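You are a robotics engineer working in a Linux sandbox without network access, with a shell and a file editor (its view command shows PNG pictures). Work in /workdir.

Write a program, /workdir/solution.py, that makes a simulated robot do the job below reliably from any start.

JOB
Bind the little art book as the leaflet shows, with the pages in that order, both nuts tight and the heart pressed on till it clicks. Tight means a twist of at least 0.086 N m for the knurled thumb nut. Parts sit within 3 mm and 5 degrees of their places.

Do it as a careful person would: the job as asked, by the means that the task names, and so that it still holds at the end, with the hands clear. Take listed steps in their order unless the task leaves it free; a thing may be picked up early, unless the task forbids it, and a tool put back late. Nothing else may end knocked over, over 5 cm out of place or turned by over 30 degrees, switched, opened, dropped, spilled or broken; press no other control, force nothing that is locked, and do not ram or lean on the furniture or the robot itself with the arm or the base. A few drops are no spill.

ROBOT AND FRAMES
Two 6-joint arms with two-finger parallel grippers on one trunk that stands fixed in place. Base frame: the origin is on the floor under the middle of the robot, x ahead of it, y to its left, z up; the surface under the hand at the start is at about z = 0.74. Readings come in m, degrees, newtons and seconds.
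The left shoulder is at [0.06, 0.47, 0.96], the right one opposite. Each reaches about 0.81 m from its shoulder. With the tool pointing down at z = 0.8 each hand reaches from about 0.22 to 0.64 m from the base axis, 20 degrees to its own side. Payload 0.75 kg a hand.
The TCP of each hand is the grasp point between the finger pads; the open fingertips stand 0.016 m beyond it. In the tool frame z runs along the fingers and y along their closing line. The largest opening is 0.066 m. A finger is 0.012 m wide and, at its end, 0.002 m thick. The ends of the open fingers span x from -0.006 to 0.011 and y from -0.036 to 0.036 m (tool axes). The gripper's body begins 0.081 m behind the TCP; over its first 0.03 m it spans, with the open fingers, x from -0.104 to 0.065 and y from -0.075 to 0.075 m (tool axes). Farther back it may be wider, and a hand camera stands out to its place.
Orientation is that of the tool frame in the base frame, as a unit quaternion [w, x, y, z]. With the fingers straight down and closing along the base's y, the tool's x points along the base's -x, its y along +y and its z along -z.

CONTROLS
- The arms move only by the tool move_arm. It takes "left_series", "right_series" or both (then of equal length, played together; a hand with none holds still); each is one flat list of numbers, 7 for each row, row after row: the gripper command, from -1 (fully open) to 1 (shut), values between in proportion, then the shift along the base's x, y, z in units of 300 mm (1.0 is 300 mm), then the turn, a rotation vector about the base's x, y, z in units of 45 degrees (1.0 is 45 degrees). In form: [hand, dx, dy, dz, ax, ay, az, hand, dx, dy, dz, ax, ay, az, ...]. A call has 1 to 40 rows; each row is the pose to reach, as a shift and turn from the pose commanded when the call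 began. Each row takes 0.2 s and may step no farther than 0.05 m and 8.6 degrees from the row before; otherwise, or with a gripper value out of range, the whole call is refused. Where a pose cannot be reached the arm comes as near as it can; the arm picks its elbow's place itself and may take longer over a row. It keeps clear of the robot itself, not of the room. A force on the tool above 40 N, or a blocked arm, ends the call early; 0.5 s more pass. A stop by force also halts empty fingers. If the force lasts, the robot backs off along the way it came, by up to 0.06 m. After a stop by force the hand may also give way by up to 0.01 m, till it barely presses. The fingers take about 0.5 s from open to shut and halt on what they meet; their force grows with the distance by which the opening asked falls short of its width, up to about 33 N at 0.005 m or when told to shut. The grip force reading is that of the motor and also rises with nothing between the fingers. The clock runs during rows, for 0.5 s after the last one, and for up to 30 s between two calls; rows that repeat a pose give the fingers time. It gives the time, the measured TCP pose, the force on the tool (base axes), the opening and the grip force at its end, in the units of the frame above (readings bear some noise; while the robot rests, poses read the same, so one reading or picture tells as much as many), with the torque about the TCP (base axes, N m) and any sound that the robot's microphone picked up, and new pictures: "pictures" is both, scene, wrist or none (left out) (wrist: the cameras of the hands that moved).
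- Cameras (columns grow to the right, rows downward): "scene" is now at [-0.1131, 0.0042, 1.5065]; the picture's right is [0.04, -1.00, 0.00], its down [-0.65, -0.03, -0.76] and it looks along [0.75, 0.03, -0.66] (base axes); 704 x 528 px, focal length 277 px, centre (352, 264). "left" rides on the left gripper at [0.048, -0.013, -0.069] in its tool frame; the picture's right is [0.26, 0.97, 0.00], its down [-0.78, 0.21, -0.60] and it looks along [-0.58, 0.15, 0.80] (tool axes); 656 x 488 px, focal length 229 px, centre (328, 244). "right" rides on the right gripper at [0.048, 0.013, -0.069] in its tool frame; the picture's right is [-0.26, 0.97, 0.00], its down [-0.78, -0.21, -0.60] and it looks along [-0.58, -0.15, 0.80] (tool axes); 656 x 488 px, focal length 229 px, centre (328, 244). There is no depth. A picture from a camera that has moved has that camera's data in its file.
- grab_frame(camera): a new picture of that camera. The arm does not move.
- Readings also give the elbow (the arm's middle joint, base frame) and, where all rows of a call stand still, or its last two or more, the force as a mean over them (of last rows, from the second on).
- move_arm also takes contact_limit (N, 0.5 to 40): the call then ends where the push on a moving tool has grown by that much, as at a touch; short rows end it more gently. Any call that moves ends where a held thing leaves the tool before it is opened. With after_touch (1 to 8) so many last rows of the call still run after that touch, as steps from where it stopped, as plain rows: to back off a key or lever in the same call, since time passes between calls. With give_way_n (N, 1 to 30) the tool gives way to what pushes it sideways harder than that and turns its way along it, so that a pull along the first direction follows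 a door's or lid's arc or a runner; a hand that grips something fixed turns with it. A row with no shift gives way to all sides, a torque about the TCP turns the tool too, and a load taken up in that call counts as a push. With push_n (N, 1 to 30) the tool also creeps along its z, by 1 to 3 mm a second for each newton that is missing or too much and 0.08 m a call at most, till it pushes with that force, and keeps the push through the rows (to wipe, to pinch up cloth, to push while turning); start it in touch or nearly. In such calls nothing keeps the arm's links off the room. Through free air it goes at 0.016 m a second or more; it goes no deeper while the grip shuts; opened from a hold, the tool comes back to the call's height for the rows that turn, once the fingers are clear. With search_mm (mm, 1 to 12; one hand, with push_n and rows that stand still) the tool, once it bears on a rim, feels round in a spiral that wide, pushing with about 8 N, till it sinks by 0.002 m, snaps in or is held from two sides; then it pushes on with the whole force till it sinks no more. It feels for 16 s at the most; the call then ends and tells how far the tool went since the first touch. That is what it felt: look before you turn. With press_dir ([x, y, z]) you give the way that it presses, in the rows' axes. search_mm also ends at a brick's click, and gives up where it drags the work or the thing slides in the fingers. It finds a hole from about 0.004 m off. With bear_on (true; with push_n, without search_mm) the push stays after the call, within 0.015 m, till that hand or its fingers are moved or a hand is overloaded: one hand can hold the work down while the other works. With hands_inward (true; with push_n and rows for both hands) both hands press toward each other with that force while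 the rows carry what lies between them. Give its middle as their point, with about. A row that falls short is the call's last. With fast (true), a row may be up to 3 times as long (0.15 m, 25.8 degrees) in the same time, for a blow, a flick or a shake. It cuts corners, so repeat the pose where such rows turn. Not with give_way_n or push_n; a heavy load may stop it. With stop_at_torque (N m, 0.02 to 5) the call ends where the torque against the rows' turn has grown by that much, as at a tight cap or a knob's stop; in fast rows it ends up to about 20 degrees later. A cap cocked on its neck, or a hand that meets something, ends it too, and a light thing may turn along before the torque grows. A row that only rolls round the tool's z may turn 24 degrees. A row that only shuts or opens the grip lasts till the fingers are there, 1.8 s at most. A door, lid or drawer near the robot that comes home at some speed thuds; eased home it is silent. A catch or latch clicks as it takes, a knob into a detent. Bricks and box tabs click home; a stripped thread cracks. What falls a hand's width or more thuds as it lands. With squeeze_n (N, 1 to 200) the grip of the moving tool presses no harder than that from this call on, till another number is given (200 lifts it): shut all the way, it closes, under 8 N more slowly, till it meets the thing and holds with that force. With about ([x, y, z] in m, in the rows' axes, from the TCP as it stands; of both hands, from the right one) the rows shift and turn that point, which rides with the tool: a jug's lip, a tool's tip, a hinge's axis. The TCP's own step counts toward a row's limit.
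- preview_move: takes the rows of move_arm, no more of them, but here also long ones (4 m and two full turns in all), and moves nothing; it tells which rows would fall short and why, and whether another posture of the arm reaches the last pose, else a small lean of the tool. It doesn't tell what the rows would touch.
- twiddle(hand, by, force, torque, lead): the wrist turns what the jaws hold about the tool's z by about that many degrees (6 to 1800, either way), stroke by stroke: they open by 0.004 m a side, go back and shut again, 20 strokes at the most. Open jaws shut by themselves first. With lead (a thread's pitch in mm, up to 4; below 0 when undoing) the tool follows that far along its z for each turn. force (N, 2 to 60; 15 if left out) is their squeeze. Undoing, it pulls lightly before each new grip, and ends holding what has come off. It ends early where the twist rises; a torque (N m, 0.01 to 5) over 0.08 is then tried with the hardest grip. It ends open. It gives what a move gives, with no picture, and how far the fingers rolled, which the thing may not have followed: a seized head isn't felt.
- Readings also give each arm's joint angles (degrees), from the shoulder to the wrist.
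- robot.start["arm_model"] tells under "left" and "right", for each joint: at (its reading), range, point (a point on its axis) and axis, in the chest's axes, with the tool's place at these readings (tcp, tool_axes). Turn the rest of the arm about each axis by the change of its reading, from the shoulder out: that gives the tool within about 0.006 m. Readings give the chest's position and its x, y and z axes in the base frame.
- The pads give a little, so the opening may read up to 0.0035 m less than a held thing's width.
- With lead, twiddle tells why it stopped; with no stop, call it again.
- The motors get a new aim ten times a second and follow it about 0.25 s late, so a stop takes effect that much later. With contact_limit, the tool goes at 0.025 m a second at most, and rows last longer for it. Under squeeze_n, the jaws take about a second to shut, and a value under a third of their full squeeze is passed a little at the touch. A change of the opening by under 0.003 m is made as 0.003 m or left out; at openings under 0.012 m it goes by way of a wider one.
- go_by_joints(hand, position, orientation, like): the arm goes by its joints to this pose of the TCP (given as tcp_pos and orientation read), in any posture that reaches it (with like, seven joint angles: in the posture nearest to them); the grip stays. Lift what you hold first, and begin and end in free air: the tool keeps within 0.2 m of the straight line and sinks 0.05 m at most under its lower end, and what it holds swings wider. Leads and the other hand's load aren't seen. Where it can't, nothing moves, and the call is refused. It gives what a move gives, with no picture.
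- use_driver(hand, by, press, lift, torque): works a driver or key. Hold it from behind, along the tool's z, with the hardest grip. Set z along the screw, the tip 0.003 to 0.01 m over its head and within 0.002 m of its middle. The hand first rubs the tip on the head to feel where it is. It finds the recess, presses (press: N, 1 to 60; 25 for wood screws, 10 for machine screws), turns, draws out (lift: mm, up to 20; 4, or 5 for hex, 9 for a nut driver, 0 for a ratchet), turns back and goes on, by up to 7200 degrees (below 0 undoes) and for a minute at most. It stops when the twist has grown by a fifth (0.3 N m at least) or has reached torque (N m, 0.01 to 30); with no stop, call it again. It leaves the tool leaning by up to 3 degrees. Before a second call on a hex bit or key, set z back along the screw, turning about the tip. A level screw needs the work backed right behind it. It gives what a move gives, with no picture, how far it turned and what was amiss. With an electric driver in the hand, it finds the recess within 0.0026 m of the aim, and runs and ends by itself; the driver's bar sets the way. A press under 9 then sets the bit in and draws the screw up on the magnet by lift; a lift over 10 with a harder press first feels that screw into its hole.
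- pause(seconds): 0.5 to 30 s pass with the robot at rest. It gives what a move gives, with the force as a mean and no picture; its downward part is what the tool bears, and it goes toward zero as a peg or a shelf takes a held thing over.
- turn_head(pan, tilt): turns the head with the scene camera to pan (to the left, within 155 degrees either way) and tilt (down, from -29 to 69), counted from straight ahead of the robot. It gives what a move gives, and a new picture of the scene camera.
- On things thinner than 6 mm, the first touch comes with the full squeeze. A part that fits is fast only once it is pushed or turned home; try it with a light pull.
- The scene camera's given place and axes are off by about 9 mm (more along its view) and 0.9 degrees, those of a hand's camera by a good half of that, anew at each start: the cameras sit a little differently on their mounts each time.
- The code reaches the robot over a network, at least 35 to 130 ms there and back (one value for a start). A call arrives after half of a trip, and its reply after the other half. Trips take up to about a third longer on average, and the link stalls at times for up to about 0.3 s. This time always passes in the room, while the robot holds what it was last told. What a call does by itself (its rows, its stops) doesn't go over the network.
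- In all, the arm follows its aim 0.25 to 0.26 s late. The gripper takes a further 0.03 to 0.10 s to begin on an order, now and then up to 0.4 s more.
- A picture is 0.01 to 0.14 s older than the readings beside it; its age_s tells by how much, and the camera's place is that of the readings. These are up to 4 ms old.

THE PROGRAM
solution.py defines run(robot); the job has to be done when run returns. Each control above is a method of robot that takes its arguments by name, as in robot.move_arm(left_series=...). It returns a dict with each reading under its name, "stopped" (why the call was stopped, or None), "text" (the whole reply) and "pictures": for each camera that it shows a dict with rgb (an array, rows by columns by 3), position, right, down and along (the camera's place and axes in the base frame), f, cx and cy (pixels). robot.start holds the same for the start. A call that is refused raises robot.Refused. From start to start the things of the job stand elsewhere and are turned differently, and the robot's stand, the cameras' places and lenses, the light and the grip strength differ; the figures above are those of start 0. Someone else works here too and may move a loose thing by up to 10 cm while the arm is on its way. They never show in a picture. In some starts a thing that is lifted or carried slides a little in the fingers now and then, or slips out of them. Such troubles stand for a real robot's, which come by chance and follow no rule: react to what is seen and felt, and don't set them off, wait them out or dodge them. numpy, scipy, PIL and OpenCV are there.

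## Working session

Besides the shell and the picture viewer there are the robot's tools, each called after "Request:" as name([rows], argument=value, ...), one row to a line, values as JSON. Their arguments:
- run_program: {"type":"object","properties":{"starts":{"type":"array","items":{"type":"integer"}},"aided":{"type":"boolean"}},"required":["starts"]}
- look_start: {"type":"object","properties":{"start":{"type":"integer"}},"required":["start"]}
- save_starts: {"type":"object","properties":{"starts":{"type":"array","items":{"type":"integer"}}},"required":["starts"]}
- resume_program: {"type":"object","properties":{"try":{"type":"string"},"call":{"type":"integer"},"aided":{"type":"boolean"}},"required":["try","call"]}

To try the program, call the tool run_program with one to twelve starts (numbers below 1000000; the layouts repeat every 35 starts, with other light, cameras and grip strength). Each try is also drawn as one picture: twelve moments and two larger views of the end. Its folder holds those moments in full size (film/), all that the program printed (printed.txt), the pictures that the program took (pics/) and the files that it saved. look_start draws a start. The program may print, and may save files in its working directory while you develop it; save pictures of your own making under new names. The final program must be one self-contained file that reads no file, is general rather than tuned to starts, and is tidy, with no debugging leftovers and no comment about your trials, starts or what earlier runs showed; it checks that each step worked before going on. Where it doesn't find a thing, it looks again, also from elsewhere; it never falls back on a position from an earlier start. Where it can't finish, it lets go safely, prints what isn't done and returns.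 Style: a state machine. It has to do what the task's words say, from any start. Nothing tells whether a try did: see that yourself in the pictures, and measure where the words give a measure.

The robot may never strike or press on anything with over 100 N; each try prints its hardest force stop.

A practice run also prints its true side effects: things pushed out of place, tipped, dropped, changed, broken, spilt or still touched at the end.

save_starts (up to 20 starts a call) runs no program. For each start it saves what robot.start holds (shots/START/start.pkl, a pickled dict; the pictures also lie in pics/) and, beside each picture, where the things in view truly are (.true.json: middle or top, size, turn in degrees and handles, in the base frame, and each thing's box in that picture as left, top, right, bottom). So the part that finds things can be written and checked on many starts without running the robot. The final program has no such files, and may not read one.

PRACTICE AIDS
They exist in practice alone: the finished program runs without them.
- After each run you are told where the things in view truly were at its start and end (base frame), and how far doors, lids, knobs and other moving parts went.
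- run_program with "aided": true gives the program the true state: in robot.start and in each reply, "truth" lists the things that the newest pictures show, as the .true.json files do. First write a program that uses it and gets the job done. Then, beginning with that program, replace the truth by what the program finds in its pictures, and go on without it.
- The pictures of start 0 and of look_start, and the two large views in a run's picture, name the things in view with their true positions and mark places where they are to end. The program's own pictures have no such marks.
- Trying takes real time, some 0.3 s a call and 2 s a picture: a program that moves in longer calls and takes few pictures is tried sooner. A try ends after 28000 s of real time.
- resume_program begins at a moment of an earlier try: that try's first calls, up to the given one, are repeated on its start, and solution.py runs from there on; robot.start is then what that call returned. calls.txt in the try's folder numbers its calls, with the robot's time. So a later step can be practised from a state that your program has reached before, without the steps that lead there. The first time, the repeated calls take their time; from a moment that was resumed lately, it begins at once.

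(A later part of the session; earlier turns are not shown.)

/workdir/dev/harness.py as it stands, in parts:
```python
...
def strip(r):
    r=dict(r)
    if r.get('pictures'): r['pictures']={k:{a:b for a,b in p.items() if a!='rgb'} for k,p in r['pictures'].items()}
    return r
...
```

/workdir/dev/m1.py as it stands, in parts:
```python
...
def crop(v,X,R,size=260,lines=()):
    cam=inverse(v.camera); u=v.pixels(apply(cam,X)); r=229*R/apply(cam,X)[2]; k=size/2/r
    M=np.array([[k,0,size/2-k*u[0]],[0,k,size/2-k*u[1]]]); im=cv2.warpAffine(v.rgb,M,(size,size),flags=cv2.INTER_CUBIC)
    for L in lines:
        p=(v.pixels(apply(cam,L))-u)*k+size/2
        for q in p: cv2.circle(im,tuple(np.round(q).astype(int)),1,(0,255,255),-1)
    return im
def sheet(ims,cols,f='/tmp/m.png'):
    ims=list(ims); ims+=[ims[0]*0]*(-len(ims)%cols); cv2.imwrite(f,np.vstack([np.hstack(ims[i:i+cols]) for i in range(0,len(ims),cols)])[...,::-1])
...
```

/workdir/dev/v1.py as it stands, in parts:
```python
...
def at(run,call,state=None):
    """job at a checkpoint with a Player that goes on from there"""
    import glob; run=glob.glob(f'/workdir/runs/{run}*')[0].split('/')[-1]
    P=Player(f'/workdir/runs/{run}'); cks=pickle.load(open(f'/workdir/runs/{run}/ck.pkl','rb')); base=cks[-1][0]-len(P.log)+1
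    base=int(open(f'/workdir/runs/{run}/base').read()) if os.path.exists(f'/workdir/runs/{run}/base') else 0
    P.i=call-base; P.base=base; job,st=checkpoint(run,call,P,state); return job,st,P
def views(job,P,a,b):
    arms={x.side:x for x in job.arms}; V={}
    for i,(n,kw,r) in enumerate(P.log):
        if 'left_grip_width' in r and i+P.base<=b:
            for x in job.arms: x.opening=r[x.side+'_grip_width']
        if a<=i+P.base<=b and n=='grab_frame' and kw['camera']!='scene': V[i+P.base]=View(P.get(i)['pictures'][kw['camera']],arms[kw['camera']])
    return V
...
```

```bash
cd /workdir; grep -v "  home " runs/048_start43/notes.txt | head -90 | cut -c1-200; echo ------; grep -v "  home " runs/048_start44/notes.txt | tail -32 | cut -c1-220
```

```text
   examine spacer 6 396 0.95 [10.61  3.52] [ 550.97 -152.69  756.69] [-0.3  -0.01 90.69]
   examine spacer 6 367 0.96 [8.68 3.65] [ 596.86 -152.15  756.57] [-0.07 -0.08 90.82]
   examine spacer 6 407 0.95 [10.32  3.07] [ 320.96 -155.    757.52] [ 0.38  0.12 90.64]
   examine spacer 6 351 0.96 [11.31  3.21] [ 504.98 -153.2   756.78] [-0.62  0.03 90.67]
   examine spacer 6 417 0.93 [11.69  2.92] [ 458.96 -153.69  757.  ] [-0.81  0.05 90.63]
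   examine spacer 6 394 0.93 [11.04  3.17] [ 413.03 -154.19  757.15] [ 1.37  0.08 90.63]
   examine spacer 6 378 0.93 [9.76 3.02] [ 367.04 -154.51  757.37] [ 1.04  0.05 90.62]
calibrated 36 14803 0.37
   examine back cover 6 362 0.87 [4.92 1.61] [539.42 100.99 752.43] [  1.27  -0.61 159.02]
   examine front cover 6 235 0.64 [2.45 1.99 2.02 2.01] [577.92  -7.05 756.38] [  0.48   0.06 -89.32]
   examine nut 6 169 0.9 [2.77] [401.71  86.98 757.69] [-1.14  0.37 -0.  ]
   examine nut 6 161 0.84 [3.3] [574.19 346.99 757.52] [0.2  3.25 0.01]
   examine heart 6 135 0.77 [3.04] [450.96 216.78 757.32] [  -0.23    0.1  -137.16]
lost []
@ 78 LOCATE 165
   examine back cover 2 102 0.73 [3.6  1.95] [539.8  100.57 752.92] [  1.15  -0.25 158.77]
  located [ 0.38 -0.42  0.49] [-0.02 -0.38 -0.25]
@ 84 PLAN 173
site [339.3  114.51 751.8 ]
PLAN nut left SET_DOWN [401.68  86.87 757.69] [419.66  82.41 757.29] 0.0
@ 84 LOOK 198
   examine nut 2 42 0.66 [3.12] [402.52  86.7  757.38] [2.04 2.71 0.04]
  seen [ 0.57  0.04 -0.3 ] [0.   0.   0.05]
@ 89 PICK 202
    homed left 2.4 [ 0.87 -0.54  0.18] [-0.21  0.09 -0.02]
  sunk 0.01 [ 1.16 -1.45 -0.01]
  gripped 19.9 31.3
  lifted 19.9
@ 100 SET_DOWN 207
  in hand 14 0.82 [-0.92  0.1  -0.79 -0.    0.   -0.  ]
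    homed left 2.6 [ 2.13 -0.11  0.63] [-0.69 -0.48 -0.09]
    homed left 2.6 [1.47 0.3  0.66] [-0.23 -0.23  0.09]
  set down 0.75 -2.22
@ 118 PLAN 216
PLAN back cover left BIND [547.04 119.21 752.52] [359.29 114.74 751.8 ] 0.67
@ 118 LOOK 218
   examine back cover 2 110 0.9 [2.25 1.91] [540.75 100.36 751.53] [ -0.09  -0.62 158.72]
  seen [ 0.95 -0.21 -1.39] [ 1.28 -0.1  -0.06]
@ 123 PICK 224
    homed left 5.7 [-0.65 -0.23  1.03] [-0.16 -0.35 -0.25]
  sunk 0.46 [-0.47  1.1  -0.46]
  gripped 3.9 31.4
  lifted 3.9
@ 134 SET_DOWN 229
    homed left 2.4 [ 1.09 -0.19  0.59] [-0.28 -0.05 -0.06]
  set down 1.13 -30.28
@ 147 LOCATE 239
   examine back cover 2 135 0.96 [2.96 1.82] [359.46 114.51 752.49] [ -0.17   0.05 -89.22]
  located [ 0.16 -0.22  0.7 ] [0.04 0.17 0.14]
@ 153 PLAN 245
PLAN blue page left BIND [454.06 341.52 755.5 ] [359.48 114.51 757.99] 0.0
@ 153 LOOK 246
   examine blue page 2 142 0.82 [5.34 1.98] [474.27 342.66 755.97] [  0.05   0.13 -87.41]
  seen [0.23 0.2  0.47] [ 0.13 -0.05 -0.09]
@ 159 PICK 251
    homed left 1.5 [-0.29 -0.46 -0.07] [-0.16  0.03  0.24]
  sunk -0.03 [ 0.88 -0.92  0.03]
  gripped 57.1 14.5
  lifted 57.1
@ 170 THREAD 257
  in hand 71 0.9 [-1.37  0.14 -0.24  0.23 -0.24  0.  ]
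  beside 66.84 [-42. -48.  20.] -0.0
  in hand 72 0.9 [-1.47  0.1  -0.25  0.17  0.   -0.02]
  posts [0.94 1.  ] [ 0.36 -0.1   0.09] -0.21
    homed left 3.0 [ 0.62 -0.64  0.68] [0.11 0.03 0.02]
    homed left 3.0 [ 0.76  0.58 -0.03] [-0.24  0.04 -0.13]
    homed left 3.0 [0.24 0.66 0.58] [ 0.   -0.02  0.37]
   STOPPED stopped in row 1 (left hand): the held thing left the tool; the commanded pose is now the measured one []
SETBACK THREAD Setback('a move was cut short: stopped in row 1 (left hand): the held thing left the tool; the commanded pose is now the measured one') 
@ 189 RECOVER 270
@ 192 SEAT 272
  seated 9 0.1 [0.32 1.07 6.1 ] [ 0.44 -1.49  0.46]
  seated 18 0.11 [-1.44  2.75  5.55] [-6.   -2.1  -0.01]
@ 199 SEARCH 279
   examine back cover 5 117 0.35 [1.28 0.77] [344.83 115.44 752.03] [ -3.65  -0.08 -88.88]
   examine nut 6 146 0.79 [2.82] [418.15  83.08 758.47] [1.52 0.52 0.  ]
   examine blue page 6 393 0.86 [5.42 1.98] [281.96 114.91 756.96] [-2.41  2.65 90.87]
   examine back cover 4 32 0.15 [0.09 1.27] [240.48  29.34 752.4 ] [ -3.63   1.88 -89.42]
   examine back cover 6 142 0.36 [0.01 0.98] [338.82 266.49 746.17] [ -0.52   0.47 -89.24]
   examine back cover 6 63 0.17 [0.4  0.73] [380.35 115.91 752.15] [ -0.46  -0.41 -89.29]
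   examine back cover 3 50 0.31 [0.04 0.19] [520.5   26.49 756.37] [  1.39   0.53 -88.85]
   examine back cover 4 114 0.41 [0.   0.43] [437.36 307.22 755.36] [-19.33   0.25   0.95]
   examine back cover 6 98 0.23 [0.1  0.64] [299.4   68.39 752.91] [  -0.28   -0.94 -178.92]
   examine back cover 5 8 0.03 [0.08 1.03] [208.41 132.54 756.23] [  2.84  -5.68 126.23]
   examine back cover 5 109 0.33 [0.07 1.18] [298.78 229.41 747.37] [-11.53  -1.95  90.11]
   examine back cover 6 79 0.23 [0.06 0.83] [341.2  100.24 761.37] [ 5.79 -4.22 90.81]
   examine back cover 4 32 0.15 [0.09 1.27] [240.48  29.34 752.4 ] [ -3.63   1.88 -89.42]
   examine back cover 6 86 0.25 [0.2  0.83] [341.52 100.5  762.21] [10.29 -2.15 90.92]
   examine back cover 4 114 0.41 [0.   0.43] [437.36 307.22 755.36] [-19.33   0.25   0.95]
   examine back cover 5 98 0.29 [0.07 1.18] [298.79 229.75 746.78] [-9.81 -2.85 90.09]
------
   examine front cover 5 19 0.05 [0.08 1.55 1.59 1.58] [610.41 734.84 760.66] [  8.21  -3.28 165.91]
   examine front cover 6 69 0.17 [2.99 0.   0.   0.  ] [ 561.07 -574.17  740.68] [-1.51 -0.22  0.48]
   examine front cover 3 54 0.28 [1.92 0.45 0.42 0.01] [ 244.58 -570.37  738.08] [ -4.8   -0.74 179.33]
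   examine front cover 6 79 0.2 [2.91 0.01 0.   0.  ] [ 403.98 -575.4   740.57] [-0.99  1.41 -0.98]
   examine front cover 6 41 0.09 [0.12 1.33 1.46 1.4 ] [655.43 724.24 753.77] [  11.96   -6.89 -104.52]
   examine front cover 6 77 0.23 [3.18 0.01 0.01 0.01] [ 879.54 -565.54  737.33] [  -2.39    0.16 -179.63]
   examine front cover 6 104 0.3 [0.22 1.01 0.45 0.18] [ 308.4  -156.91  748.93] [ -5.22  -0.22 178.07]
   examine front cover 6 153 0.38 [0.1  1.13 1.56 0.8 ] [329.23 336.19 756.38] [  3.28  -0.53 178.53]
   examine front cover 2 5 0.05 [1.61 1.25 0.24 1.08] [ 196.32 -517.04  802.24] [ 0.33 -0.09 94.9 ]
   examine front cover 5 149 0.47 [1.67 1.48 1.95 0.8 ] [293.7   75.56 799.27] [  -2.35    0.37 -123.72]
   examine front cover 6 54 0.17 [1.78 0.65 0.43 0.56] [ 700.36 -172.89  798.82] [  5.3   -5.65 106.66]
   examine front cover 2 15 0.15 [1.32 1.38 0.02 0.67] [194.4  266.12 803.5 ] [-0.25 -0.57 90.39]
   examine front cover 2 22 0.18 [0.68 1.42 1.59 1.74] [232.    15.24 809.82] [  4.25  -8.93 -45.22]
   examine front cover 4 31 0.12 [0.87 0.97 1.14 0.64] [250.39 165.59 800.36] [ -4.99  -0.79 -39.99]
   examine front cover 6 90 0.22 [0.58 0.46 0.38 0.67] [473.06 330.19 795.4 ] [ -3.94   0.49 177.98]
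   examine front cover 6 35 0.08 [0.61 0.92 1.07 0.96] [676.07 579.99 804.12] [  -2.35    1.12 -105.64]
   examine front cover 3 32 0.2 [2.64 0.4  0.35 0.11] [ 261.64 -523.99  797.25] [  -3.39    2.92 -177.04]
   examine front cover 4 11 0.04 [0.42 1.73 1.62 1.71] [425.25 551.54 803.45] [ -0.57   0.06 -87.45]
   examine front cover 2 7 0.06 [2.03 1.18 0.24 0.55] [ 208.99 -500.49  814.29] [-0.88 -0.1  96.14]
   examine front cover 6 27 0.07 [2.   0.29 0.34 0.39] [ 666.23 -176.9   813.4 ] [-5.29  1.17 95.58]
   examine front cover 2 19 0.17 [0.79 1.41 1.48 1.55] [234.8   12.15 809.56] [ -1.62   3.68 -45.08]
   examine front cover 2 10 0.1 [1.78 1.29 0.03 0.35] [198.09 267.24 813.47] [-0.6  -1.4  91.22]
   examine front cover 5 75 0.24 [1.41 1.46 1.96 0.74] [293.53  74.99 800.38] [  -9.      2.09 -121.99]
   examine front cover 4 19 0.08 [0.83 1.37 0.75 1.24] [191.72 150.13 811.02] [ 4.02 -0.04 77.41]
   examine front cover 6 44 0.1 [0.64 0.9  1.01 0.89] [670.56 557.7  816.75] [   1.41   -0.07 -105.4 ]
   examine front cover 2 48 0.33 [0.12 1.82 1.65 1.55] [569.5  777.04 803.59] [ 6.16 -1.65 68.37]
   examine front cover 3 22 0.14 [2.6  0.54 0.22 0.08] [ 262.48 -512.96  811.15] [ -1.99  -2.59 178.71]
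   examine front cover 6 47 0.12 [1.96 0.29 0.35 0.62] [526.03 319.94 825.3 ] [ 14.39   7.39 175.45]
   examine front cover 4 5 0.02 [0.13 1.66 1.65 1.58] [378.5  582.09 813.59] [  0.36   0.06 100.89]
  searched 0.9 31 ['front cover']
@ 1888 FINISH 2434
@ 1889 DONE 2441
```

```bash
cd /workdir; cat src/c_vision.py; cat dev/v1.py dev/m1.py
```

```text
# ---------------------------------------------------------------------------------------------
# Seeing
# ---------------------------------------------------------------------------------------------

# Two convex pieces of a finger in the tool's frame (mm), y counted outward from its pad.
FINGER_PIECES = (
    [[-3, 0, 16.3], [9.8, 0, 16.3], [8.2, 6, 11.2], [-23, 6, -54.5], [5.5, 4, -34.5], [24, 28, -53.5], [-35, 24, -71]],
    [[-11, 5.5, 0], [27, 20, -48], [28.5, 26, -47.5], [29, 8, -50.5], [26.5, 26, -54], [-9, 6, -66], [18, 27, -68.5],
     [-12, 5, -80], [-38, 40, -98.5]])


def likeness(colours, names):
    """For colours relative to the mat: the odds that they show one of these entries of the palette."""

    def traits(rgb):
        red, green, blue = np.moveaxis(np.log(np.asarray(rgb, np.float32) + 0.15), -1, 0)
        return red - green, blue - green, (red + green + blue) / 3

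    seen, odds = traits(colours), {}
    for entry, (*rgb, spread) in PALETTE.items():
        misses = [(a - b) / s for a, b, s in zip(seen, traits(rgb), (0.12, 0.12, spread))]
        odds[entry] = (1 + sum(miss**2 for miss in misses) / 6) ** -4
    return sum(odds[entry] for entry in odds if entry.split()[-1] in names) / (sum(odds.values()) + 0.002)


def presence(colours, names):
    """A measure that rises by about 1 at the edge of a part with these colours. White and dark
    parts differ from the mat in brightness alone; theirs works in light and shade alike. A shiny
    part has no colour of its own: it differs from what lies at the outer end of each row."""
    if not names:
        shades = np.log(np.maximum(colours, 0) + 0.15)
        return np.tanh(np.linalg.norm(shades - shades[:, -8:].mean(1, keepdims=True), axis=-1) / 0.8)
    if names not in GREYS:
        return likeness(colours, names)
    if names == ("white",):
        return np.log(np.clip(colours.min(-1), 0.55, 2.5)) / 0.9
    greyness = np.clip(1.6 - 5 * np.ptp(colours, axis=-1) / (colours.max(-1) + 0.15), 0, 1)
    return greyness * np.log(1.15 / np.clip(colours.max(-1), 0.3, 1.15)) / 0.45 - 0.3


# How far off a guess at a pose may be, along and about the part's axes.
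AT_REST = np.array([15 * MM, 15 * MM, 0.3 * MM, 0.002, 0.002, 0.2])
ANYHOW = np.array([10 * MM, 10 * MM, 4 * MM, 0.06, 0.06, 0.2])


class Head:
    """The scene camera; its flaws are a shift and a turn."""

    spread = np.r_[[30 * MM] * 3, [3 * DEG] * 3]

    def __init__(self):
        self.flaws = np.zeros(6)

    @staticmethod
    def camera_at(given, flaws):
        return moved(given, flaws)


class View:
    """A picture, with the head or arm that took it."""

    def __init__(self, picture, bearer):
        self.bearer, self.rgb = bearer, np.ascontiguousarray(picture["rgb"], np.uint8)
        self.focal, self.centre = picture["f"], np.array([picture["cx"], picture["cy"]]) - 0.5
        self.stance = camera_given(picture)
        if isinstance(bearer, Arm):
            self.stance, self.opening = bearer.ideal_joints(self.stance @ inverse(bearer.mount)), bearer.opening
        self.mask_fingers()

    def mask_fingers(self):
        self.clear = np.ones(self.rgb.shape[:2], np.uint8)
        if isinstance(self.bearer, Arm):
            mount = inverse(self.bearer.camera_in_tool())
            for piece, side in itertools.product(FINGER_PIECES, (1, -1)):
                self.hide(apply(mount, (np.array(piece) * MM + [0, self.opening / 2, 0]) * [1, side, 1]), 5)

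    @property
    def camera(self):
        return self.bearer.camera_at(self.stance, self.bearer.flaws)

    def pixels(self, points):
        """Project points that are given in the camera's frame."""
        return self.focal * points[..., :2] / np.maximum(points[..., 2:], 4 * MM) + self.centre

    def hide(self, corners, margin):
        """Mask a convex body, given by its corners in the camera's frame."""
        hull = cv2.convexHull(np.round(self.pixels(corners)).astype(np.int32))
        cv2.fillConvexPoly(self.clear, hull, 0)
        cv2.polylines(self.clear, [hull], True, 0, 2 * margin)

    def shows(self, points):
        """The share of some points in the room that are in clear sight."""
        seen = apply(inverse(self.camera), points)
        grid = np.clip(self.pixels(seen), -99, 9999).astype(np.float32)[None]
        return np.mean(cv2.remap(self.clear, grid, None, cv2.INTER_NEAREST)[0] * (seen[:, 2] > 20 * MM))

    def sample(self, pixels):
        """Colours relative to the mat at a grid of pixels, and whether these are in clear sight."""
        grid = np.clip(pixels, -99, 9999).astype(np.float32)
        colours = cv2.remap(self.rgb, grid, None, cv2.INTER_CUBIC, borderMode=cv2.BORDER_REPLICATE)
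        return colours / self.bearer.grey, cv2.remap(self.clear, grid, None, cv2.INTER_NEAREST) > 0


def mat_grey(views):
    """The colour of the mat in the pictures of one camera: the commonest grey on the table."""
    grid = np.stack(np.meshgrid(np.arange(0.3, 0.66, 0.004), np.arange(-0.3, 0.55, 0.004), MAT_TOP), -1)[:, :, 0]
    greys = []
    for view in views:
        view.bearer.grey = np.ones(3, np.float32)
        colours, clear = view.sample(view.pixels(apply(inverse(view.camera), grid)))
        top = colours.max(-1)
        greys.append(colours[clear & (top - colours.min(-1) < 0.22 * top) & (top > 65) & (top < 165)])
    return np.median(np.concatenate(greys), axis=0)


@dataclass
class Edges:
    """Points of a part, and for each a line in a picture on which it has been seen."""
    view: View
    points: np.ndarray
    pixels: np.ndarray
    normals: np.ndarray
    weights: np.ndarray
    expected: int

    def misses(self, seen):
        """The weighted misses in pixels, for the part at that pose in the camera's frame."""
        return ((self.view.pixels(apply(seen, self.points)) - self.pixels) * self.normals).sum(1) * self.weights


def find_edges(view, part, pose, reach):
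    """Search for a part's outline within reach pixels of where that pose puts it."""
    seen = inverse(view.camera) @ pose
    outline, tangents, depth = part.shape.contour(inverse(seen)[:3, 3])
    points = apply(seen, outline)
    pixels = view.pixels(points)
    along = view.pixels(apply(seen, outline + 0.1 * MM * tangents)) - pixels
    normals = np.c_[-along[:, 1], along[:, 0]] / (np.linalg.norm(along, axis=1, keepdims=True) + 1e-9)
    blur = max(1.2, reach / 5)
    step = blur / 3
    offsets = step * np.arange(-int(reach / step) - 7, int(reach / step) + 8)
    colours, clear = view.sample(pixels[:, None] + offsets[:, None] * normals[:, None])
    leaving = -7.5 * gaussian_filter1d(presence(colours, part.colours), 3, axis=1, order=1)
    contrast = np.linalg.norm(gaussian_filter1d(colours, 1.2, axis=1, order=1), axis=2)
    clear = cv2.erode(clear.astype(np.uint8), np.ones((1, 9), np.uint8))
    score = np.maximum(leaving, 0) * contrast * clear
    rows, best = np.arange(len(points)), 7 + (score * np.exp(-(offsets / reach) ** 2 / 2))[:, 7:-7].argmax(1)
    before, peak, after = (score[rows, best + k] for k in (-1, 0, 1))
    found = (leaving[rows, best] > 0.35) & (np.minimum(before, after) > 0) & (peak > np.maximum(before, after))
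    offset = offsets[best] + step * (after - before) / np.maximum(2 * (2 * peak - before - after), 1e-9)
    # Where a side face shows beside the top face, the edge is less sure.
    flank = ((view.pixels(points - depth * seen[:3, 2]) - pixels) * normals).sum(1)
    weights = 1 / np.hypot(blur / 4, 0.6 * np.maximum(flank, 0))
    in_sight = (clear[:, len(offsets) // 2] > 0) & (points[:, 2] > 20 * MM)
    found &= points[:, 2] > 20 * MM
    return Edges(view, outline[found], (pixels + offset[:, None] * normals)[found], normals[found],
                 weights[found], in_sight.sum())


def adjust(misses, start, spread, rounds):
    """Robust least squares; spread tells how far the values may be from zero."""
    values = np.array(start, float)
    for _ in range(rounds):
        miss = misses(values)
        slopes = np.array([misses(values + 1e-5 * unit) - miss for unit in np.eye(len(values))]).T / 1e-5
        step = np.zeros(len(values))
        for scale in (4.0, 2.0, 2.0):
            trust = 1 / (1 + ((miss + slopes @ step) / scale) ** 2)
            covariance = np.linalg.inv((slopes.T * trust) @ slopes + np.diag(np.asarray(spread) ** -2.0))
            step = -covariance @ (slopes.T @ (trust * miss) + values / np.square(spread))
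        values += step
    return values


def slid(pose, step):
    """A pose after a shift (step[:2]) and a turn (step[2]) in its own plane."""
    return pose @ level(step[0], step[1], 0, step[2])


def calibrate(views, parts, reaches):
    """Fit the flaws of the arms and cameras, and the poses of parts at rest, to all the pictures."""
    bearers = list(dict.fromkeys(view.bearer for view in views))
    cuts = np.cumsum([len(bearer.flaws) for bearer in bearers])
    spread = np.concatenate([bearer.spread for bearer in bearers] + [[20 * MM, 20 * MM, 0.2]] * len(parts))
    for reach in reaches:
        found = {view: [(k, edges) for k, part in enumerate(parts)
                        for edges in [find_edges(view, part, part.pose, reach)] if len(edges.points) > 8]
                 for view in views}
        cameras = {}

        def unpack(values):
            *flaws, steps = np.split(values, cuts)
            return dict(zip(bearers, flaws)), [slid(p.pose, step) for p, step in zip(parts, steps.reshape(-1, 3))]

        def misses(values):
            flaws, poses = unpack(values)
            result = []
            for view, sightings in found.items():
                key = view, flaws[view.bearer].tobytes()
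                if key not in cameras:
                    cameras[key] = inverse(view.bearer.camera_at(view.stance, flaws[view.bearer]))
                result += [edges.misses(cameras[key] @ poses[k]) for k, edges in sightings]
            return np.concatenate(result)

        start = np.concatenate([bearer.flaws for bearer in bearers] + [np.zeros(3 * len(parts))])
        values = adjust(misses, start, spread, rounds=1)
        miss = misses(values)
        flaws, poses = unpack(values)
        for bearer in bearers:
            bearer.flaws = flaws[bearer]
        for part, pose in zip(parts, poses):
            part.pose = pose
        for view in views:
            view.mask_fingers()
    return miss


class Plan:
    """A level patch of the table seen from straight above, pieced together from several views."""

    def __init__(self, views, low, high, z, cell):
        self.low, self.z, self.cell = np.array(low[:2]), z, cell
        xs, ys = (np.arange(a, b, cell) for a, b in zip(low[:2], high[:2]))
        self.grid = np.stack(np.meshgrid(xs, ys, z), -1)[:, :, 0]
        total, weight = np.zeros(self.grid.shape, np.float32), np.zeros(self.grid.shape[:2], np.float32)
        for view in views:
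            camera = view.camera
            points = apply(inverse(camera), self.grid)
            colours, clear = view.sample(view.pixels(points))
            distances = np.linalg.norm(points, axis=2)
            share = clear * (points[..., 2] > 20 * MM) * ((camera[2, 3] - z) / distances**2 / 5) ** 4
            total, weight = total + colours * share[..., None], weight + share
        self.known = weight > 1e-5
        self.colours = (total / np.maximum(weight, 1e-9)[..., None]).astype(np.float32)

    def stamp(self, shape, yaw, radius):
        """The top face of a shape, turned by yaw about its middle, as a picture."""
        picture = np.zeros((2 * radius + 1, 2 * radius + 1), np.uint8)
        outlines = [((outline - shape.middle[:2]) @ turn("z", yaw)[:2, :2].T / self.cell + radius) * 16
                    for outline in shape.outlines]
        return cv2.fillPoly(picture, [np.round(outline).astype(np.int32) for outline in outlines], 1, shift=4)

    def within(self, shape, pose, margin):
        """The cells that lie in the box round a shape."""
        local = apply(inverse(pose), self.grid) - shape.middle
        return (abs(local[..., :2]) < shape.size / 2 + margin).all(-1)

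    def spot(self, part, count, taken, measure):
        """The best places for a part, outside the cells that are taken: where a measure of its
        colour is high inside its outline and low round it."""
        shape, known = part.shape, (self.known & ~taken).astype(np.float32)
        like = measure(self.colours, part.colours).astype(np.float32) * known
        band = max(2, round(5 * MM / self.cell))
        radius = int(np.linalg.norm(shape.size) / 2 / self.cell) + band + 1
        disc = cv2.getStructuringElement(cv2.MORPH_ELLIPSE, (2 * band + 1,) * 2)
        best, best_yaw = np.full(like.shape, -1.0), np.zeros(like.shape)
        for yaw in np.arange(0, 2 * np.pi / shape.symmetry, max(6 * DEG, 3 / radius)):
            face = self.stamp(shape, yaw, radius)
            means, sight = [], 1.0
            for zone, enough in (face - cv2.erode(face, disc, iterations=2), 0.75), (cv2.dilate(face, disc) - face, 0.5):
                kernel = (zone / zone.sum()).astype(np.float32)
                alike, seen = (cv2.filter2D(a, -1, kernel, borderType=cv2.BORDER_CONSTANT) for a in (like, known))
                means.append(alike / np.maximum(seen, 0.05))
                sight = sight * np.minimum(seen / enough, 1) ** 2
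            score = (means[0] - means[1]) * sight
            best, best_yaw = np.maximum(best, score), np.where(score > best, yaw, best_yaw)
        places = []
        for _ in range(count):
            cell = np.unravel_index(best.argmax(), best.shape)
            pose = level(*self.grid[cell], best_yaw[cell]) @ shift(*-shape.middle)
            places.append((best[cell], pose))
            best[self.within(shape, pose, 0.4 * shape.size)] = -1
        return places


def fit(views, part, guess, spread, reaches=(8, 4, 2), axes=np.eye(4)):
    """Refine a part's pose; spread tells how far off the guess may be, along and about some axes on
    the part. Also gives the number of edge points that agree, and their share of those in sight."""
    cameras, step, back = [inverse(view.camera) for view in views], np.zeros(6), inverse(axes)

    def placed(trial):
        return guess @ axes @ nudge(trial) @ back

    for reach in reaches:
        found = [find_edges(view, part, placed(step), reach) for view in views]

        def misses(trial):
            pose = placed(trial)
            return np.concatenate([edges.misses(camera @ pose) for edges, camera in zip(found, cameras)])

        step = adjust(misses, step, spread, rounds=2)
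    agreeing = np.sum(abs(misses(step)) < 2.5)
    return placed(step), agreeing, agreeing / max(1, sum(edges.expected for edges in found))


def colours_at(views, pose, points):
    """The colours at some points of a part, from all the pictures that show them."""
    samples = [view.sample(view.pixels(apply(inverse(view.camera) @ pose, points))[None]) for view in views]
    return np.concatenate([colours[clear] for colours, clear in samples])


def holes_seen(views, pose):
    """How much the fainter of a board's holes stands out from the face round it."""
    contrasts = []
    for x in -36, 36:
        hole, face = (np.log(colours_at(views, pose, ring(x, radius)) + 0.15) for radius in (1.3, 5.5))
        if len(hole) and len(face):
            contrasts.append(np.linalg.norm(hole - np.median(face, axis=0), axis=1).mean())
    return min(contrasts, default=0.0)


def marks_seen(views, part, pose):
    """How well each of a part's marks shows at that pose, as a multiple of what is needed.
    The first is the one that tells which way round it lies."""
    marks = []
    if part.shape in (PAGE, SPACER):
        as_before = 0.0 if part.pose is None else np.cos(yaw_of(pose) - yaw_of(part.pose))
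        marks.append(1.5 + as_before if part.on_posts else holes_seen(views, pose) / 0.25 + 0.7 * as_before * (part.shape is PAGE))
    for points, names, needed in MARKS[part.shape]:
        colours = colours_at(views, pose, points)
        marks.append(likeness(colours, names or part.colours).mean() / needed if len(colours) else 0.0)
    return marks


def right_way_round(views, part, pose):
    """A board's outline fits in two ways; its marks tell which is the true one."""
    turned = pose @ shift(*part.shape.middle) @ turn("z", np.pi) @ shift(*-part.shape.middle)
    two_ways = part.shape in (PAGE, FRONT_COVER, BACK_COVER) or part.on_posts
    return turned if two_ways and marks_seen(views, part, turned)[0] > marks_seen(views, part, pose)[0] else pose


def examine(views, part, guess):
    """The pose of a part that lies near a guess, or None if the pictures do not show it there."""
    middle = apply(guess, part.shape.middle)
    views = sorted((view for view in views if view.shows(middle[None])),
                   key=lambda view: np.linalg.norm(view.camera[:3, 3] - middle))[:6]
    if not views:
        return None
    free = np.array([1, 1, 1, 1, 1, 1e-3 if part.shape is NUT else 1])
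    pose = right_way_round(views, part, fit(views, part, guess, AT_REST * free, (14, 8, 5))[0])
    pose, count, share = fit(views, part, pose, ANYHOW * free, (6, 4, 2, 2))
    log("   examine", part.name, len(views), count, share, np.array(marks_seen(views, part, pose)), pose[:3, 3] * 1000, Rotation.from_matrix(pose[:3, :3]).as_euler("xyz") / DEG)  #DEV
    sure = count >= 12 and share > 0.4 and min(marks_seen(views, part, pose)) > 1
    return pose if sure and pose[2, 3] > TABLE_TOP else None
from m1 import *
from drive import checkpoint
import book; book.log=lambda *a: print(*[np.round(x, 2) if isinstance(x, (np.ndarray, float, np.floating)) else x for x in a])
def at(run,call,state=None):
    """job at a checkpoint with a Player that goes on from there"""
    import glob; run=glob.glob(f'/workdir/runs/{run}*')[0].split('/')[-1]
    P=Player(f'/workdir/runs/{run}'); cks=pickle.load(open(f'/workdir/runs/{run}/ck.pkl','rb')); base=cks[-1][0]-len(P.log)+1
    base=int(open(f'/workdir/runs/{run}/base').read()) if os.path.exists(f'/workdir/runs/{run}/base') else 0
    P.i=call-base; P.base=base; job,st=checkpoint(run,call,P,state); return job,st,P
def views(job,P,a,b):
    arms={x.side:x for x in job.arms}; V={}
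    for i,(n,kw,r) in enumerate(P.log):
        if 'left_grip_width' in r and i+P.base<=b:
            for x in job.arms: x.opening=r[x.side+'_grip_width']
        if a<=i+P.base<=b and n=='grab_frame' and kw['camera']!='scene': V[i+P.base]=View(P.get(i)['pictures'][kw['camera']],arms[kw['camera']])
    return V
def truth(P,i,*names): return [t for t in P.log[i-P.base][2].get('truth',[]) if any(n in t['name'] for n in names)]
import os
import sys; sys.path.insert(0,'/workdir/dev')
from book import *
from harness import Player
import pickle
np.set_printoptions(linewidth=200,suppress=True,precision=2)
def load(d):
    P=Player(d); c=pickle.load(open(d+'/cal.pkl','rb')); arms={k:Arm(P,k) for k in('left','right')}; head=Head()
    for b,f,g in zip((head,*arms.values()),c['flaws'],c['grey']): b.flaws=f; b.grey=g
    V={i:View(P.get(i)['pictures'][kw['camera']],arms[kw['camera']]) for i,(n,kw,r) in enumerate(P.log) if n=='grab_frame'}
    return P,arms,V,c['n']
def crop(v,X,R,size=260,lines=()):
    cam=inverse(v.camera); u=v.pixels(apply(cam,X)); r=229*R/apply(cam,X)[2]; k=size/2/r
    M=np.array([[k,0,size/2-k*u[0]],[0,k,size/2-k*u[1]]]); im=cv2.warpAffine(v.rgb,M,(size,size),flags=cv2.INTER_CUBIC)
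    for L in lines:
        p=(v.pixels(apply(cam,L))-u)*k+size/2
        for q in p: cv2.circle(im,tuple(np.round(q).astype(int)),1,(0,255,255),-1)
    return im
def sheet(ims,cols,f='/tmp/m.png'):
    ims=list(ims); ims+=[ims[0]*0]*(-len(ims)%cols); cv2.imwrite(f,np.vstack([np.hstack(ims[i:i+cols]) for i in range(0,len(ims),cols)])[...,::-1])
if __name__=='__main__':
    P,arms,V,n=load('runs/013_start14'); C=[v for i,v in V.items() if i>=n]; print(len(C),[a.flaws.round(3) for a in arms.values()])
    for k,v in enumerate(C): cv2.imwrite(f'/tmp/c{k:02d}.png',v.rgb[...,::-1])
```

```bash
cd /workdir/dev; cat > x1.py <<'E'
from v1 import *
job,st,P=at('048_start41',642)
V=views(job,P,626,644)
print(V.keys())
ims=[cv2.resize(v.rgb,(656,488)) for v in V.values()]
sheet(ims,2)
E
python3 x1.py; grep -n "snap" -A14 ../runs/048_start44/notes.txt | cut -c1-220 | head -40; cat ../src/b_parts.py
```

```text
dict_keys([626, 629, 631, 643])
1260:  SOUND ['heard: snap'] ['stopped', 'text', 't', 'chest position', 'chest axes', 'head pan, tilt', 'heard', 'truth', 'pictures']
1261-  push 24 [ 0.9 -0.5 18.5] [280.55  83.8  817.01]
1262-@ 1773 CHECK 2313
1263-  book 13 56 0.4 [ 0.86  1.25 -4.34] [-2.19  5.39  0.36]
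1264-SETBACK CHECK Setback('the book is not where it was') 
1265-@ 1778 RECOVER 2316
1266-@ 1779 SEARCH 2317
1267-   examine heart 4 63 0.6 [3.26] [273.11  89.21 811.71] [  -3.18   -0.18 -123.96]
1268-   examine front cover 4 135 0.59 [1.87 1.42 2.01 1.5 ] [293.93  75.11 799.  ] [  -2.79   -0.13 -123.88]
1269-  searched 0.12 5 []
1270-@ 1794 LOCATE 2325
1271-   examine front cover 2 60 0.42 [1.68 1.65 2.05 0.  ] [294.7   74.8  796.66] [  -5.64   -1.32 -124.33]
1272-   examine front cover 2 12 0.09 [0.38 1.57 1.37 0.  ] [299.    76.25 801.14] [  -1.16    1.56 -108.99]
1273-   examine front cover 2 52 0.37 [1.67 1.66 2.1  0.08] [293.97  75.85 799.35] [  -3.44    0.71 -123.4 ]
1274-   examine front cover 2 17 0.12 [1.07 1.68 1.77 0.  ] [255.91 106.29 801.67] [-3.07 -4.69 42.38]
# ---------------------------------------------------------------------------------------------
# The parts
# ---------------------------------------------------------------------------------------------

TABLE_TOP, MAT_TOP, RAIL_TOP = 0.74, 0.746, 0.753
POSTS = np.array([[-36.0, 0.0, 0.0], [36.0, 0.0, 0.0]]) * MM
PAGE_ORDER = "blue", "purple", "pink", "orange", "yellow", "green", "red"

# Colours and their shades as multiples of the mat's grey, and how much their brightness varies.
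PALETTE = {
    "blue": (0.78, 1.27, 1.92, 0.3), "purple": (1.04, 0.62, 1.36, 0.3), "pink": (2.22, 1.13, 1.59, 0.3),
    "orange": (2.01, 1.11, 0.48, 0.3), "yellow": (2.2, 1.89, 0.61, 0.25), "green": (0.74, 1.3, 0.68, 0.3),
    "red": (1.74, 0.53, 0.48, 0.3), "white": (2.15, 2.08, 1.93, 0.25), "dark": (0.55, 0.55, 0.56, 0.2),
    "crimson": (1.8, 0.4, 0.78, 0.3), "deep crimson": (0.65, 0.1, 0.24, 0.35), "pale pink": (1.95, 1.45, 1.65, 0.25),
    "brass": (1.3, 0.97, 0.29, 0.3), "dull brass": (0.48, 0.34, 0.07, 0.4), "bright brass": (2.4, 2.2, 1.2, 0.12),
    "umber": (0.2, 0.13, 0.04, 0.3),
    "mat": (1.0, 1.0, 1.0, 0.2), "wood": (1.62, 1.33, 0.93, 0.25), "black": (0.2, 0.2, 0.2, 0.3),
}
GREYS = ("white",), ("dark",)


def circle(x, radius, corners):
    angles = np.linspace(0, 2 * np.pi, corners, endpoint=False)
    return np.c_[x + radius * np.cos(angles), radius * np.sin(angles)]


class Shape:
    """A flat part, from the outlines of its top face in mm; its frame lies in that face.
    A board is seen by its top face, a chunky part by its whole silhouette."""

    def __init__(self, rim, thickness, holes=(), symmetry=1, chunky=False):
        self.thickness, self.symmetry, self.chunky = thickness * MM, symmetry, chunky
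        self.outlines = [np.array(rim) * MM] + [hole[::-1] * MM for hole in holes]
        self.middle = np.r_[(self.outlines[0].min(0) + self.outlines[0].max(0)) / 2, 0]
        self.size = np.ptp(self.outlines[0], axis=0)
        points, tangents = [], []
        for outline in self.outlines:
            for start, side in zip(outline, np.roll(outline, -1, axis=0) - outline):
                count = int(np.linalg.norm(side) / (4.5 * MM)) + 1
                points += [np.r_[start + side * (k + 0.5) / count, 0] for k in range(count)]
                tangents += [np.r_[side / np.linalg.norm(side), 0]] * count
        self.points, self.tangents = np.array(points), np.array(tangents)

    def contour(self, eye):
        """Points of the outline as seen from eye, their tangents, and the depth of the side face below them."""
        if not self.chunky:
            return self.points, self.tangents, self.thickness
        facing = (np.cross(self.tangents, [0, 0, 1]) * (eye - self.points)).sum(1) > 0
        return self.points - np.outer(facing, [0, 0, self.thickness]), self.tangents, 0.0


class Pins:
    """The upper ends of posts, with their tips in the plane of the frame."""

    radius, length = 2.4 * MM, 5 * MM

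    def __init__(self, tips):
        self.tips = tips

    def contour(self, eye):
        points, tangents = [], []
        for tip in self.tips:
            bearing = np.arctan2(*(tip - eye)[1::-1])
            for angle in np.linspace(-90, 90, 9) * DEG:
                rim = shift(*tip) @ turn("z", bearing + angle) @ shift(self.radius, 0, -0.4 * MM)
                points, tangents = points + [rim[:3, 3]], tangents + [rim[:3, 1]]
                for depth in np.linspace(0, self.length, 5)[1:] if abs(angle) > 89 * DEG else ():
                    points, tangents = points + [rim[:3, 3] - [0, 0, depth]], tangents + [[0, 0, -np.sign(angle)]]
        return np.array(points), np.array(tangents), 0.0


def rectangle(width):
    """A board's rim. Its origin is between the two holes, with x along the spine and y toward it."""
    return [[-55, 9 - width], [55, 9 - width], [55, 9], [-55, 9]]


def heart_outline():
    t = -np.radians(np.r_[15:165:10, 180, 205:355:10])
    return np.c_[16 * np.sin(t) ** 3, 13 * np.cos(t) - 5 * np.cos(2 * t) - 2 * np.cos(3 * t) - np.cos(4 * t)] * 30 / 32


HOLES = circle(-36, 3.25, 8), circle(36, 3.25, 8)
PAGE = Shape(rectangle(58), 2.5, HOLES)
SPACER = Shape(rectangle(18), 4.0, HOLES, symmetry=2)
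FRONT_COVER = Shape(rectangle(58), 4.0)
BACK_COVER = Shape(rectangle(58), 6.0, chunky=True)
NUT = Shape(circle(0, 10.4, 32), 11.5, symmetry=12, chunky=True)
HEART = Shape(heart_outline(), 10.5, chunky=True)
MAT = Shape([[-400, -165], [400, -165], [400, 165], [-400, 165]], 6.0, chunky=True)
BOARDS = PAGE, SPACER, FRONT_COVER
POST_HEIGHT = 55 * MM
STUD = np.array([0.0, -28.0, 4.0]) * MM
HEART_SEAT = shift(*STUD[:2], HEART.thickness) @ shift(*-HEART.middle)


def lattice(xs, ys, zs):
    return np.array(list(itertools.product(xs, ys, zs)), float) * MM


def ring(x, radius):
    return np.c_[circle(x, radius, 8), np.zeros(8)] * MM


ORNAMENTS = [lattice((20 * side, 50 * side), (-45, -15), [3]) for side in (-1, 1)]

# What tells a part from its likes: points of it, their colours if not its own, and how well these have to match.
FACE = np.concatenate([ring(x, 5.5) for x in (-36, 0, 36)])
MARKS = {
    PAGE: [(FACE, None, 0.5)],
    SPACER: [(FACE, None, 0.25)],
    FRONT_COVER: [(lattice([*range(-48, -16, 2), *range(17, 49, 2)], (-31, -29, -27), [0]), ("white", "wood"), 0.3),
                  (lattice(range(-48, 49, 8), (-14, -8), [0]), ("dark", "black"), 0.45),
                  (lattice(range(-48, 49, 8), [-43], [0]), ("dark", "black"), 0.45),
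                  (lattice((-10, -7, 7, 10), (-30, -26), [0]), ("dark", "black", "crimson"), 0.45)],
    BACK_COVER: [(lattice((-36, 36), [0], range(15, 55, 2)), ("brass",), 0.12),
                 (lattice(range(-48, 49, 8), (-43, -14, -8), [0]), ("dark", "black"), 0.5)],
    NUT: [(lattice((-8, -4, 4, 8), (-6, 6), (-2, -8)), ("brass",), 0.25)],
    HEART: [(lattice((-8, -4, 4, 8), (-2, 2, 6), [0]), None, 0.3)],
}


@dataclass(eq=False)
class Part:
    """A part and where it was last seen; it is lost while that is in doubt."""
    name: str
    shape: Shape
    colours: tuple
    pose: np.ndarray = None
    lost: bool = True
    on_posts: bool = False

    @property
    def middle(self):
        return apply(self.pose, self.shape.middle)

    def corners(self):
        """The corners of the body in its own frame."""
        return np.array([[x, y, z] for x, y in self.shape.outlines[0] for z in (0, -self.shape.thickness)])

    def lowest(self, pose):
        return apply(pose, self.corners())[:, 2].min()

    def underside(self):
        """Points all over the part's bottom face, in its own frame."""
        rim = self.shape.points - self.shape.middle
        return np.concatenate([rim, rim / 2]) + self.shape.middle - [0, 0, self.shape.thickness]
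```

View /tmp/m.png

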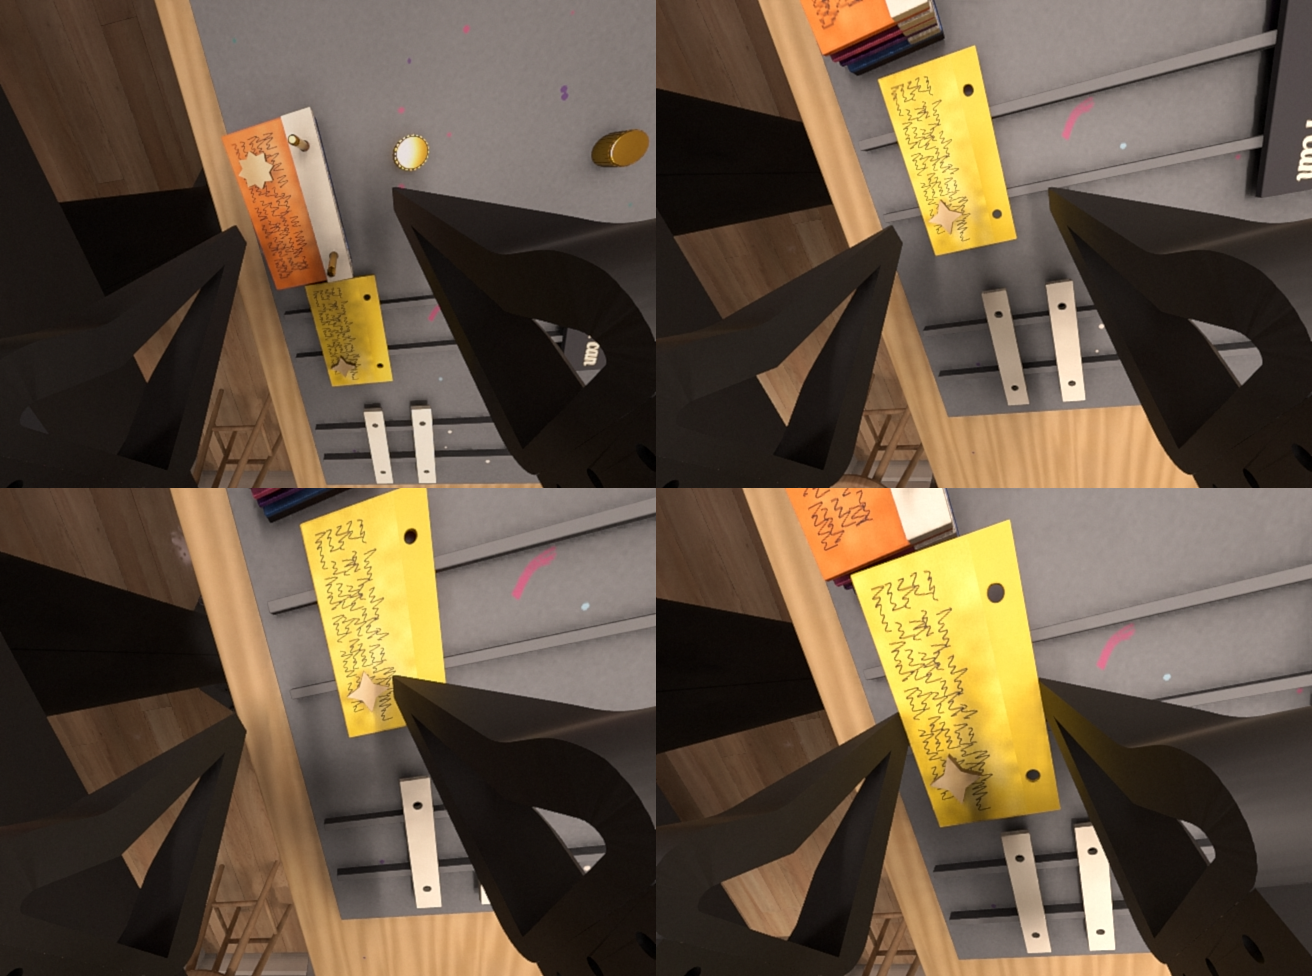

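```bash
cd /workdir; cat > dev/x2.py <<'E'
import glob,re,sys,numpy as np,collections
H=collections.defaultdict(list); X=collections.defaultdict(list)
for d in sorted(glob.glob('/workdir/runs/04[0-9]_start*')):
    part=None; st=None
    for l in open(d+'/notes.txt'):
        s=l.strip()
        if s.startswith('PLAN'): part=' '.join(s.split()[1:3]) if s.split()[2] in('page','cover') else s.split()[1]
        if s.startswith('@'): st=s.split()[2]
        if s.startswith('in hand'): H[part].append((float(s.split()[3]),d[-11:]))
        if s.startswith('examine') and st in('LOOK','LOCATE'):
            m=re.match(r'examine (\D+) (\d+) (\d+) ([\d.]+)',s); X[m[1]+' '+st].append((float(m[4]),d[-11:]))
for T in H,X:
    for k,v in T.items():
        v.sort(); seen={}
        for a,b in v: seen.setdefault(b,a)
        print(k,len(v),np.percentile([a for a,b in v],[10,50]),[(a,b[:3]+'/'+b.split('start')[-1]) for b,a in list(seen.items())[:5]])
    print()
E
python3 dev/x2.py; cd dev; cat > x1.py <<'E'
from v1 import *
job,st,P=at('048_start41',642)
V=views(job,P,626,644); print(job.arm.grey)
v=V[643]
for p in (280,130),(350,150),(370,240),(330,250),(290,310): print(v.rgb[p[1]-3:p[1]+3,p[0]-3:p[0]+3].mean((0,1)),v.rgb[p[1]-3:p[1]+3,p[0]-3:p[0]+3].mean((0,1))/job.arm.grey)
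job,st,P=at('048_start44',1773)
V=views(job,P,1773,1800); print(V.keys())
ims=[crop(v,job.front.middle,0.09,440) for v in V.values()]
sheet(ims,3)
E
python3 x1.py
```

```text
blue page 68 [0.824 0.9  ] [(0.75, '/04/5'), (0.77, '048/38'), (0.78, '046/18'), (0.8, '048/40'), (0.81, '/04/0')]
heart 51 [0.61 0.79] [(0.44, '040/11'), (0.48, '048/40'), (0.5, '/04/5'), (0.52, '/04/9'), (0.55, '/04/3')]
nut 160 [0.65 0.86] [(0.14, '045/10'), (0.37, '048/38'), (0.38, '048/44'), (0.43, '040/10'), (0.44, '048/54')]
spacer 489 [0.58 0.78] [(0.38, '/04/0'), (0.44, '/04/0'), (0.44, '040/17'), (0.52, '046/12'), (0.53, '040/15')]
purple page 66 [0.83 0.9 ] [(0.75, '040/10'), (0.78, '040/17'), (0.78, '048/40'), (0.81, '046/12'), (0.81, '046/18')]
pink page 77 [0.84 0.91] [(0.73, '/04/1'), (0.76, '040/10'), (0.79, '/04/3'), (0.8, '/04/3'), (0.81, '/04/9')]
orange page 66 [0.735 0.82 ] [(0.6, '040/16'), (0.68, '046/15'), (0.71, '040/15'), (0.71, '046/18'), (0.73, '/04/2')]
yellow page 95 [0.144 0.5  ] [(0.1, '048/41'), (0.38, '/04/7'), (0.44, '048/42'), (0.45, '/04/3'), (0.46, '048/47')]
green page 62 [0.871 0.915] [(0.72, '040/17'), (0.81, '046/18'), (0.82, '/04/5'), (0.83, '048/38'), (0.84, '/04/7')]
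red page 62 [0.85 0.91] [(0.79, '/04/9'), (0.79, '048/38'), (0.8, '/04/7'), (0.8, '046/18'), (0.82, '/04/5')]
front cover 61 [0.77 0.91] [(0.68, '040/17'), (0.7, '040/11'), (0.71, '040/10'), (0.73, '046/15'), (0.75, '048/38')]

back cover LOCATE 91 [0.3  0.89] [(0.03, '048/43'), (0.64, '/04/0'), (0.67, '/04/8'), (0.67, '048/35'), (0.74, '040/17')]
back cover LOOK 34 [0.763 0.87 ] [(0.67, '040/17'), (0.72, '/04/6'), (0.74, '040/11'), (0.76, '048/46'), (0.77, '/04/2')]
blue page LOOK 34 [0.856 0.925] [(0.82, '048/43'), (0.84, '048/38'), (0.85, '/04/7'), (0.85, '040/10'), (0.87, '/04/1')]
heart LOOK 80 [0.529 0.66 ] [(0.16, '048/47'), (0.31, '048/51'), (0.48, '046/13'), (0.52, '/04/9'), (0.52, '040/19')]
nut LOOK 104 [0.613 0.75 ] [(0.47, '/04/2'), (0.53, '048/44'), (0.56, '048/54'), (0.58, '048/35'), (0.59, '/04/7')]
spacer LOOK 283 [0.86 0.94] [(0.11, '/04/0'), (0.75, '040/16'), (0.79, '048/44'), (0.8, '/04/2'), (0.81, '040/10')]
purple page LOOK 33 [0.82 0.88] [(0.76, '048/40'), (0.81, '/04/0'), (0.82, '/04/3'), (0.82, '/04/6'), (0.82, '048/38')]
pink page LOOK 38 [0.84 0.92] [(0.68, '/04/1'), (0.68, '048/44'), (0.72, '/04/2'), (0.84, '/04/0'), (0.84, '040/17')]
spacer LOCATE 13 [0.75 0.84] [(0.7, '048/41'), (0.84, '/04/0'), (0.88, '/04/3'), (0.89, '048/35'), (0.96, '048/54')]
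orange page LOOK 33 [0.846 0.92 ] [(0.56, '048/41'), (0.68, '048/46'), (0.79, '/04/7'), (0.84, '048/38'), (0.87, '048/44')]
yellow page LOOK 44 [0.513 0.79 ] [(0.46, '/04/3'), (0.46, '048/41'), (0.49, '040/15'), (0.57, '046/15'), (0.59, '048/50')]
green page LOOK 31 [0.88 0.93] [(0.59, '048/44'), (0.83, '/04/2'), (0.87, '/04/6'), (0.88, '/04/7'), (0.88, '040/17')]
red page LOOK 31 [0.84 0.88] [(0.65, '048/44'), (0.8, '/04/9'), (0.83, '/04/2'), (0.84, '/04/7'), (0.85, '040/16')]
red page LOCATE 3 [0.812 0.82 ] [(0.81, '/04/0'), (0.82, '040/15'), (0.82, '046/15')]
front cover LOOK 35 [0.626 0.86 ] [(0.56, '046/13'), (0.57, '/04/0'), (0.57, '048/35'), (0.68, '/04/6'), (0.74, '/04/8')]
front cover LOCATE 108 [0.405 0.745] [(0.04, '048/44'), (0.54, '/04/2'), (0.58, '/04/5'), (0.58, '048/40'), (0.6, '040/16')]

[130. 120. 115.]
[254.14 240.28 110.19] [1.95 2.   0.96]
[254.5  237.81  98.56] [1.96 1.98 0.86]
[246.03 194.67  58.47] [1.89 1.62 0.51]
[239.5  194.47  72.33] [1.84 1.62 0.63]
[166.92 129.53  33.19] [1.28 1.08 0.29]
dict_keys([1776, 1778, 1782, 1785, 1788, 1791, 1794, 1797, 1799])
```

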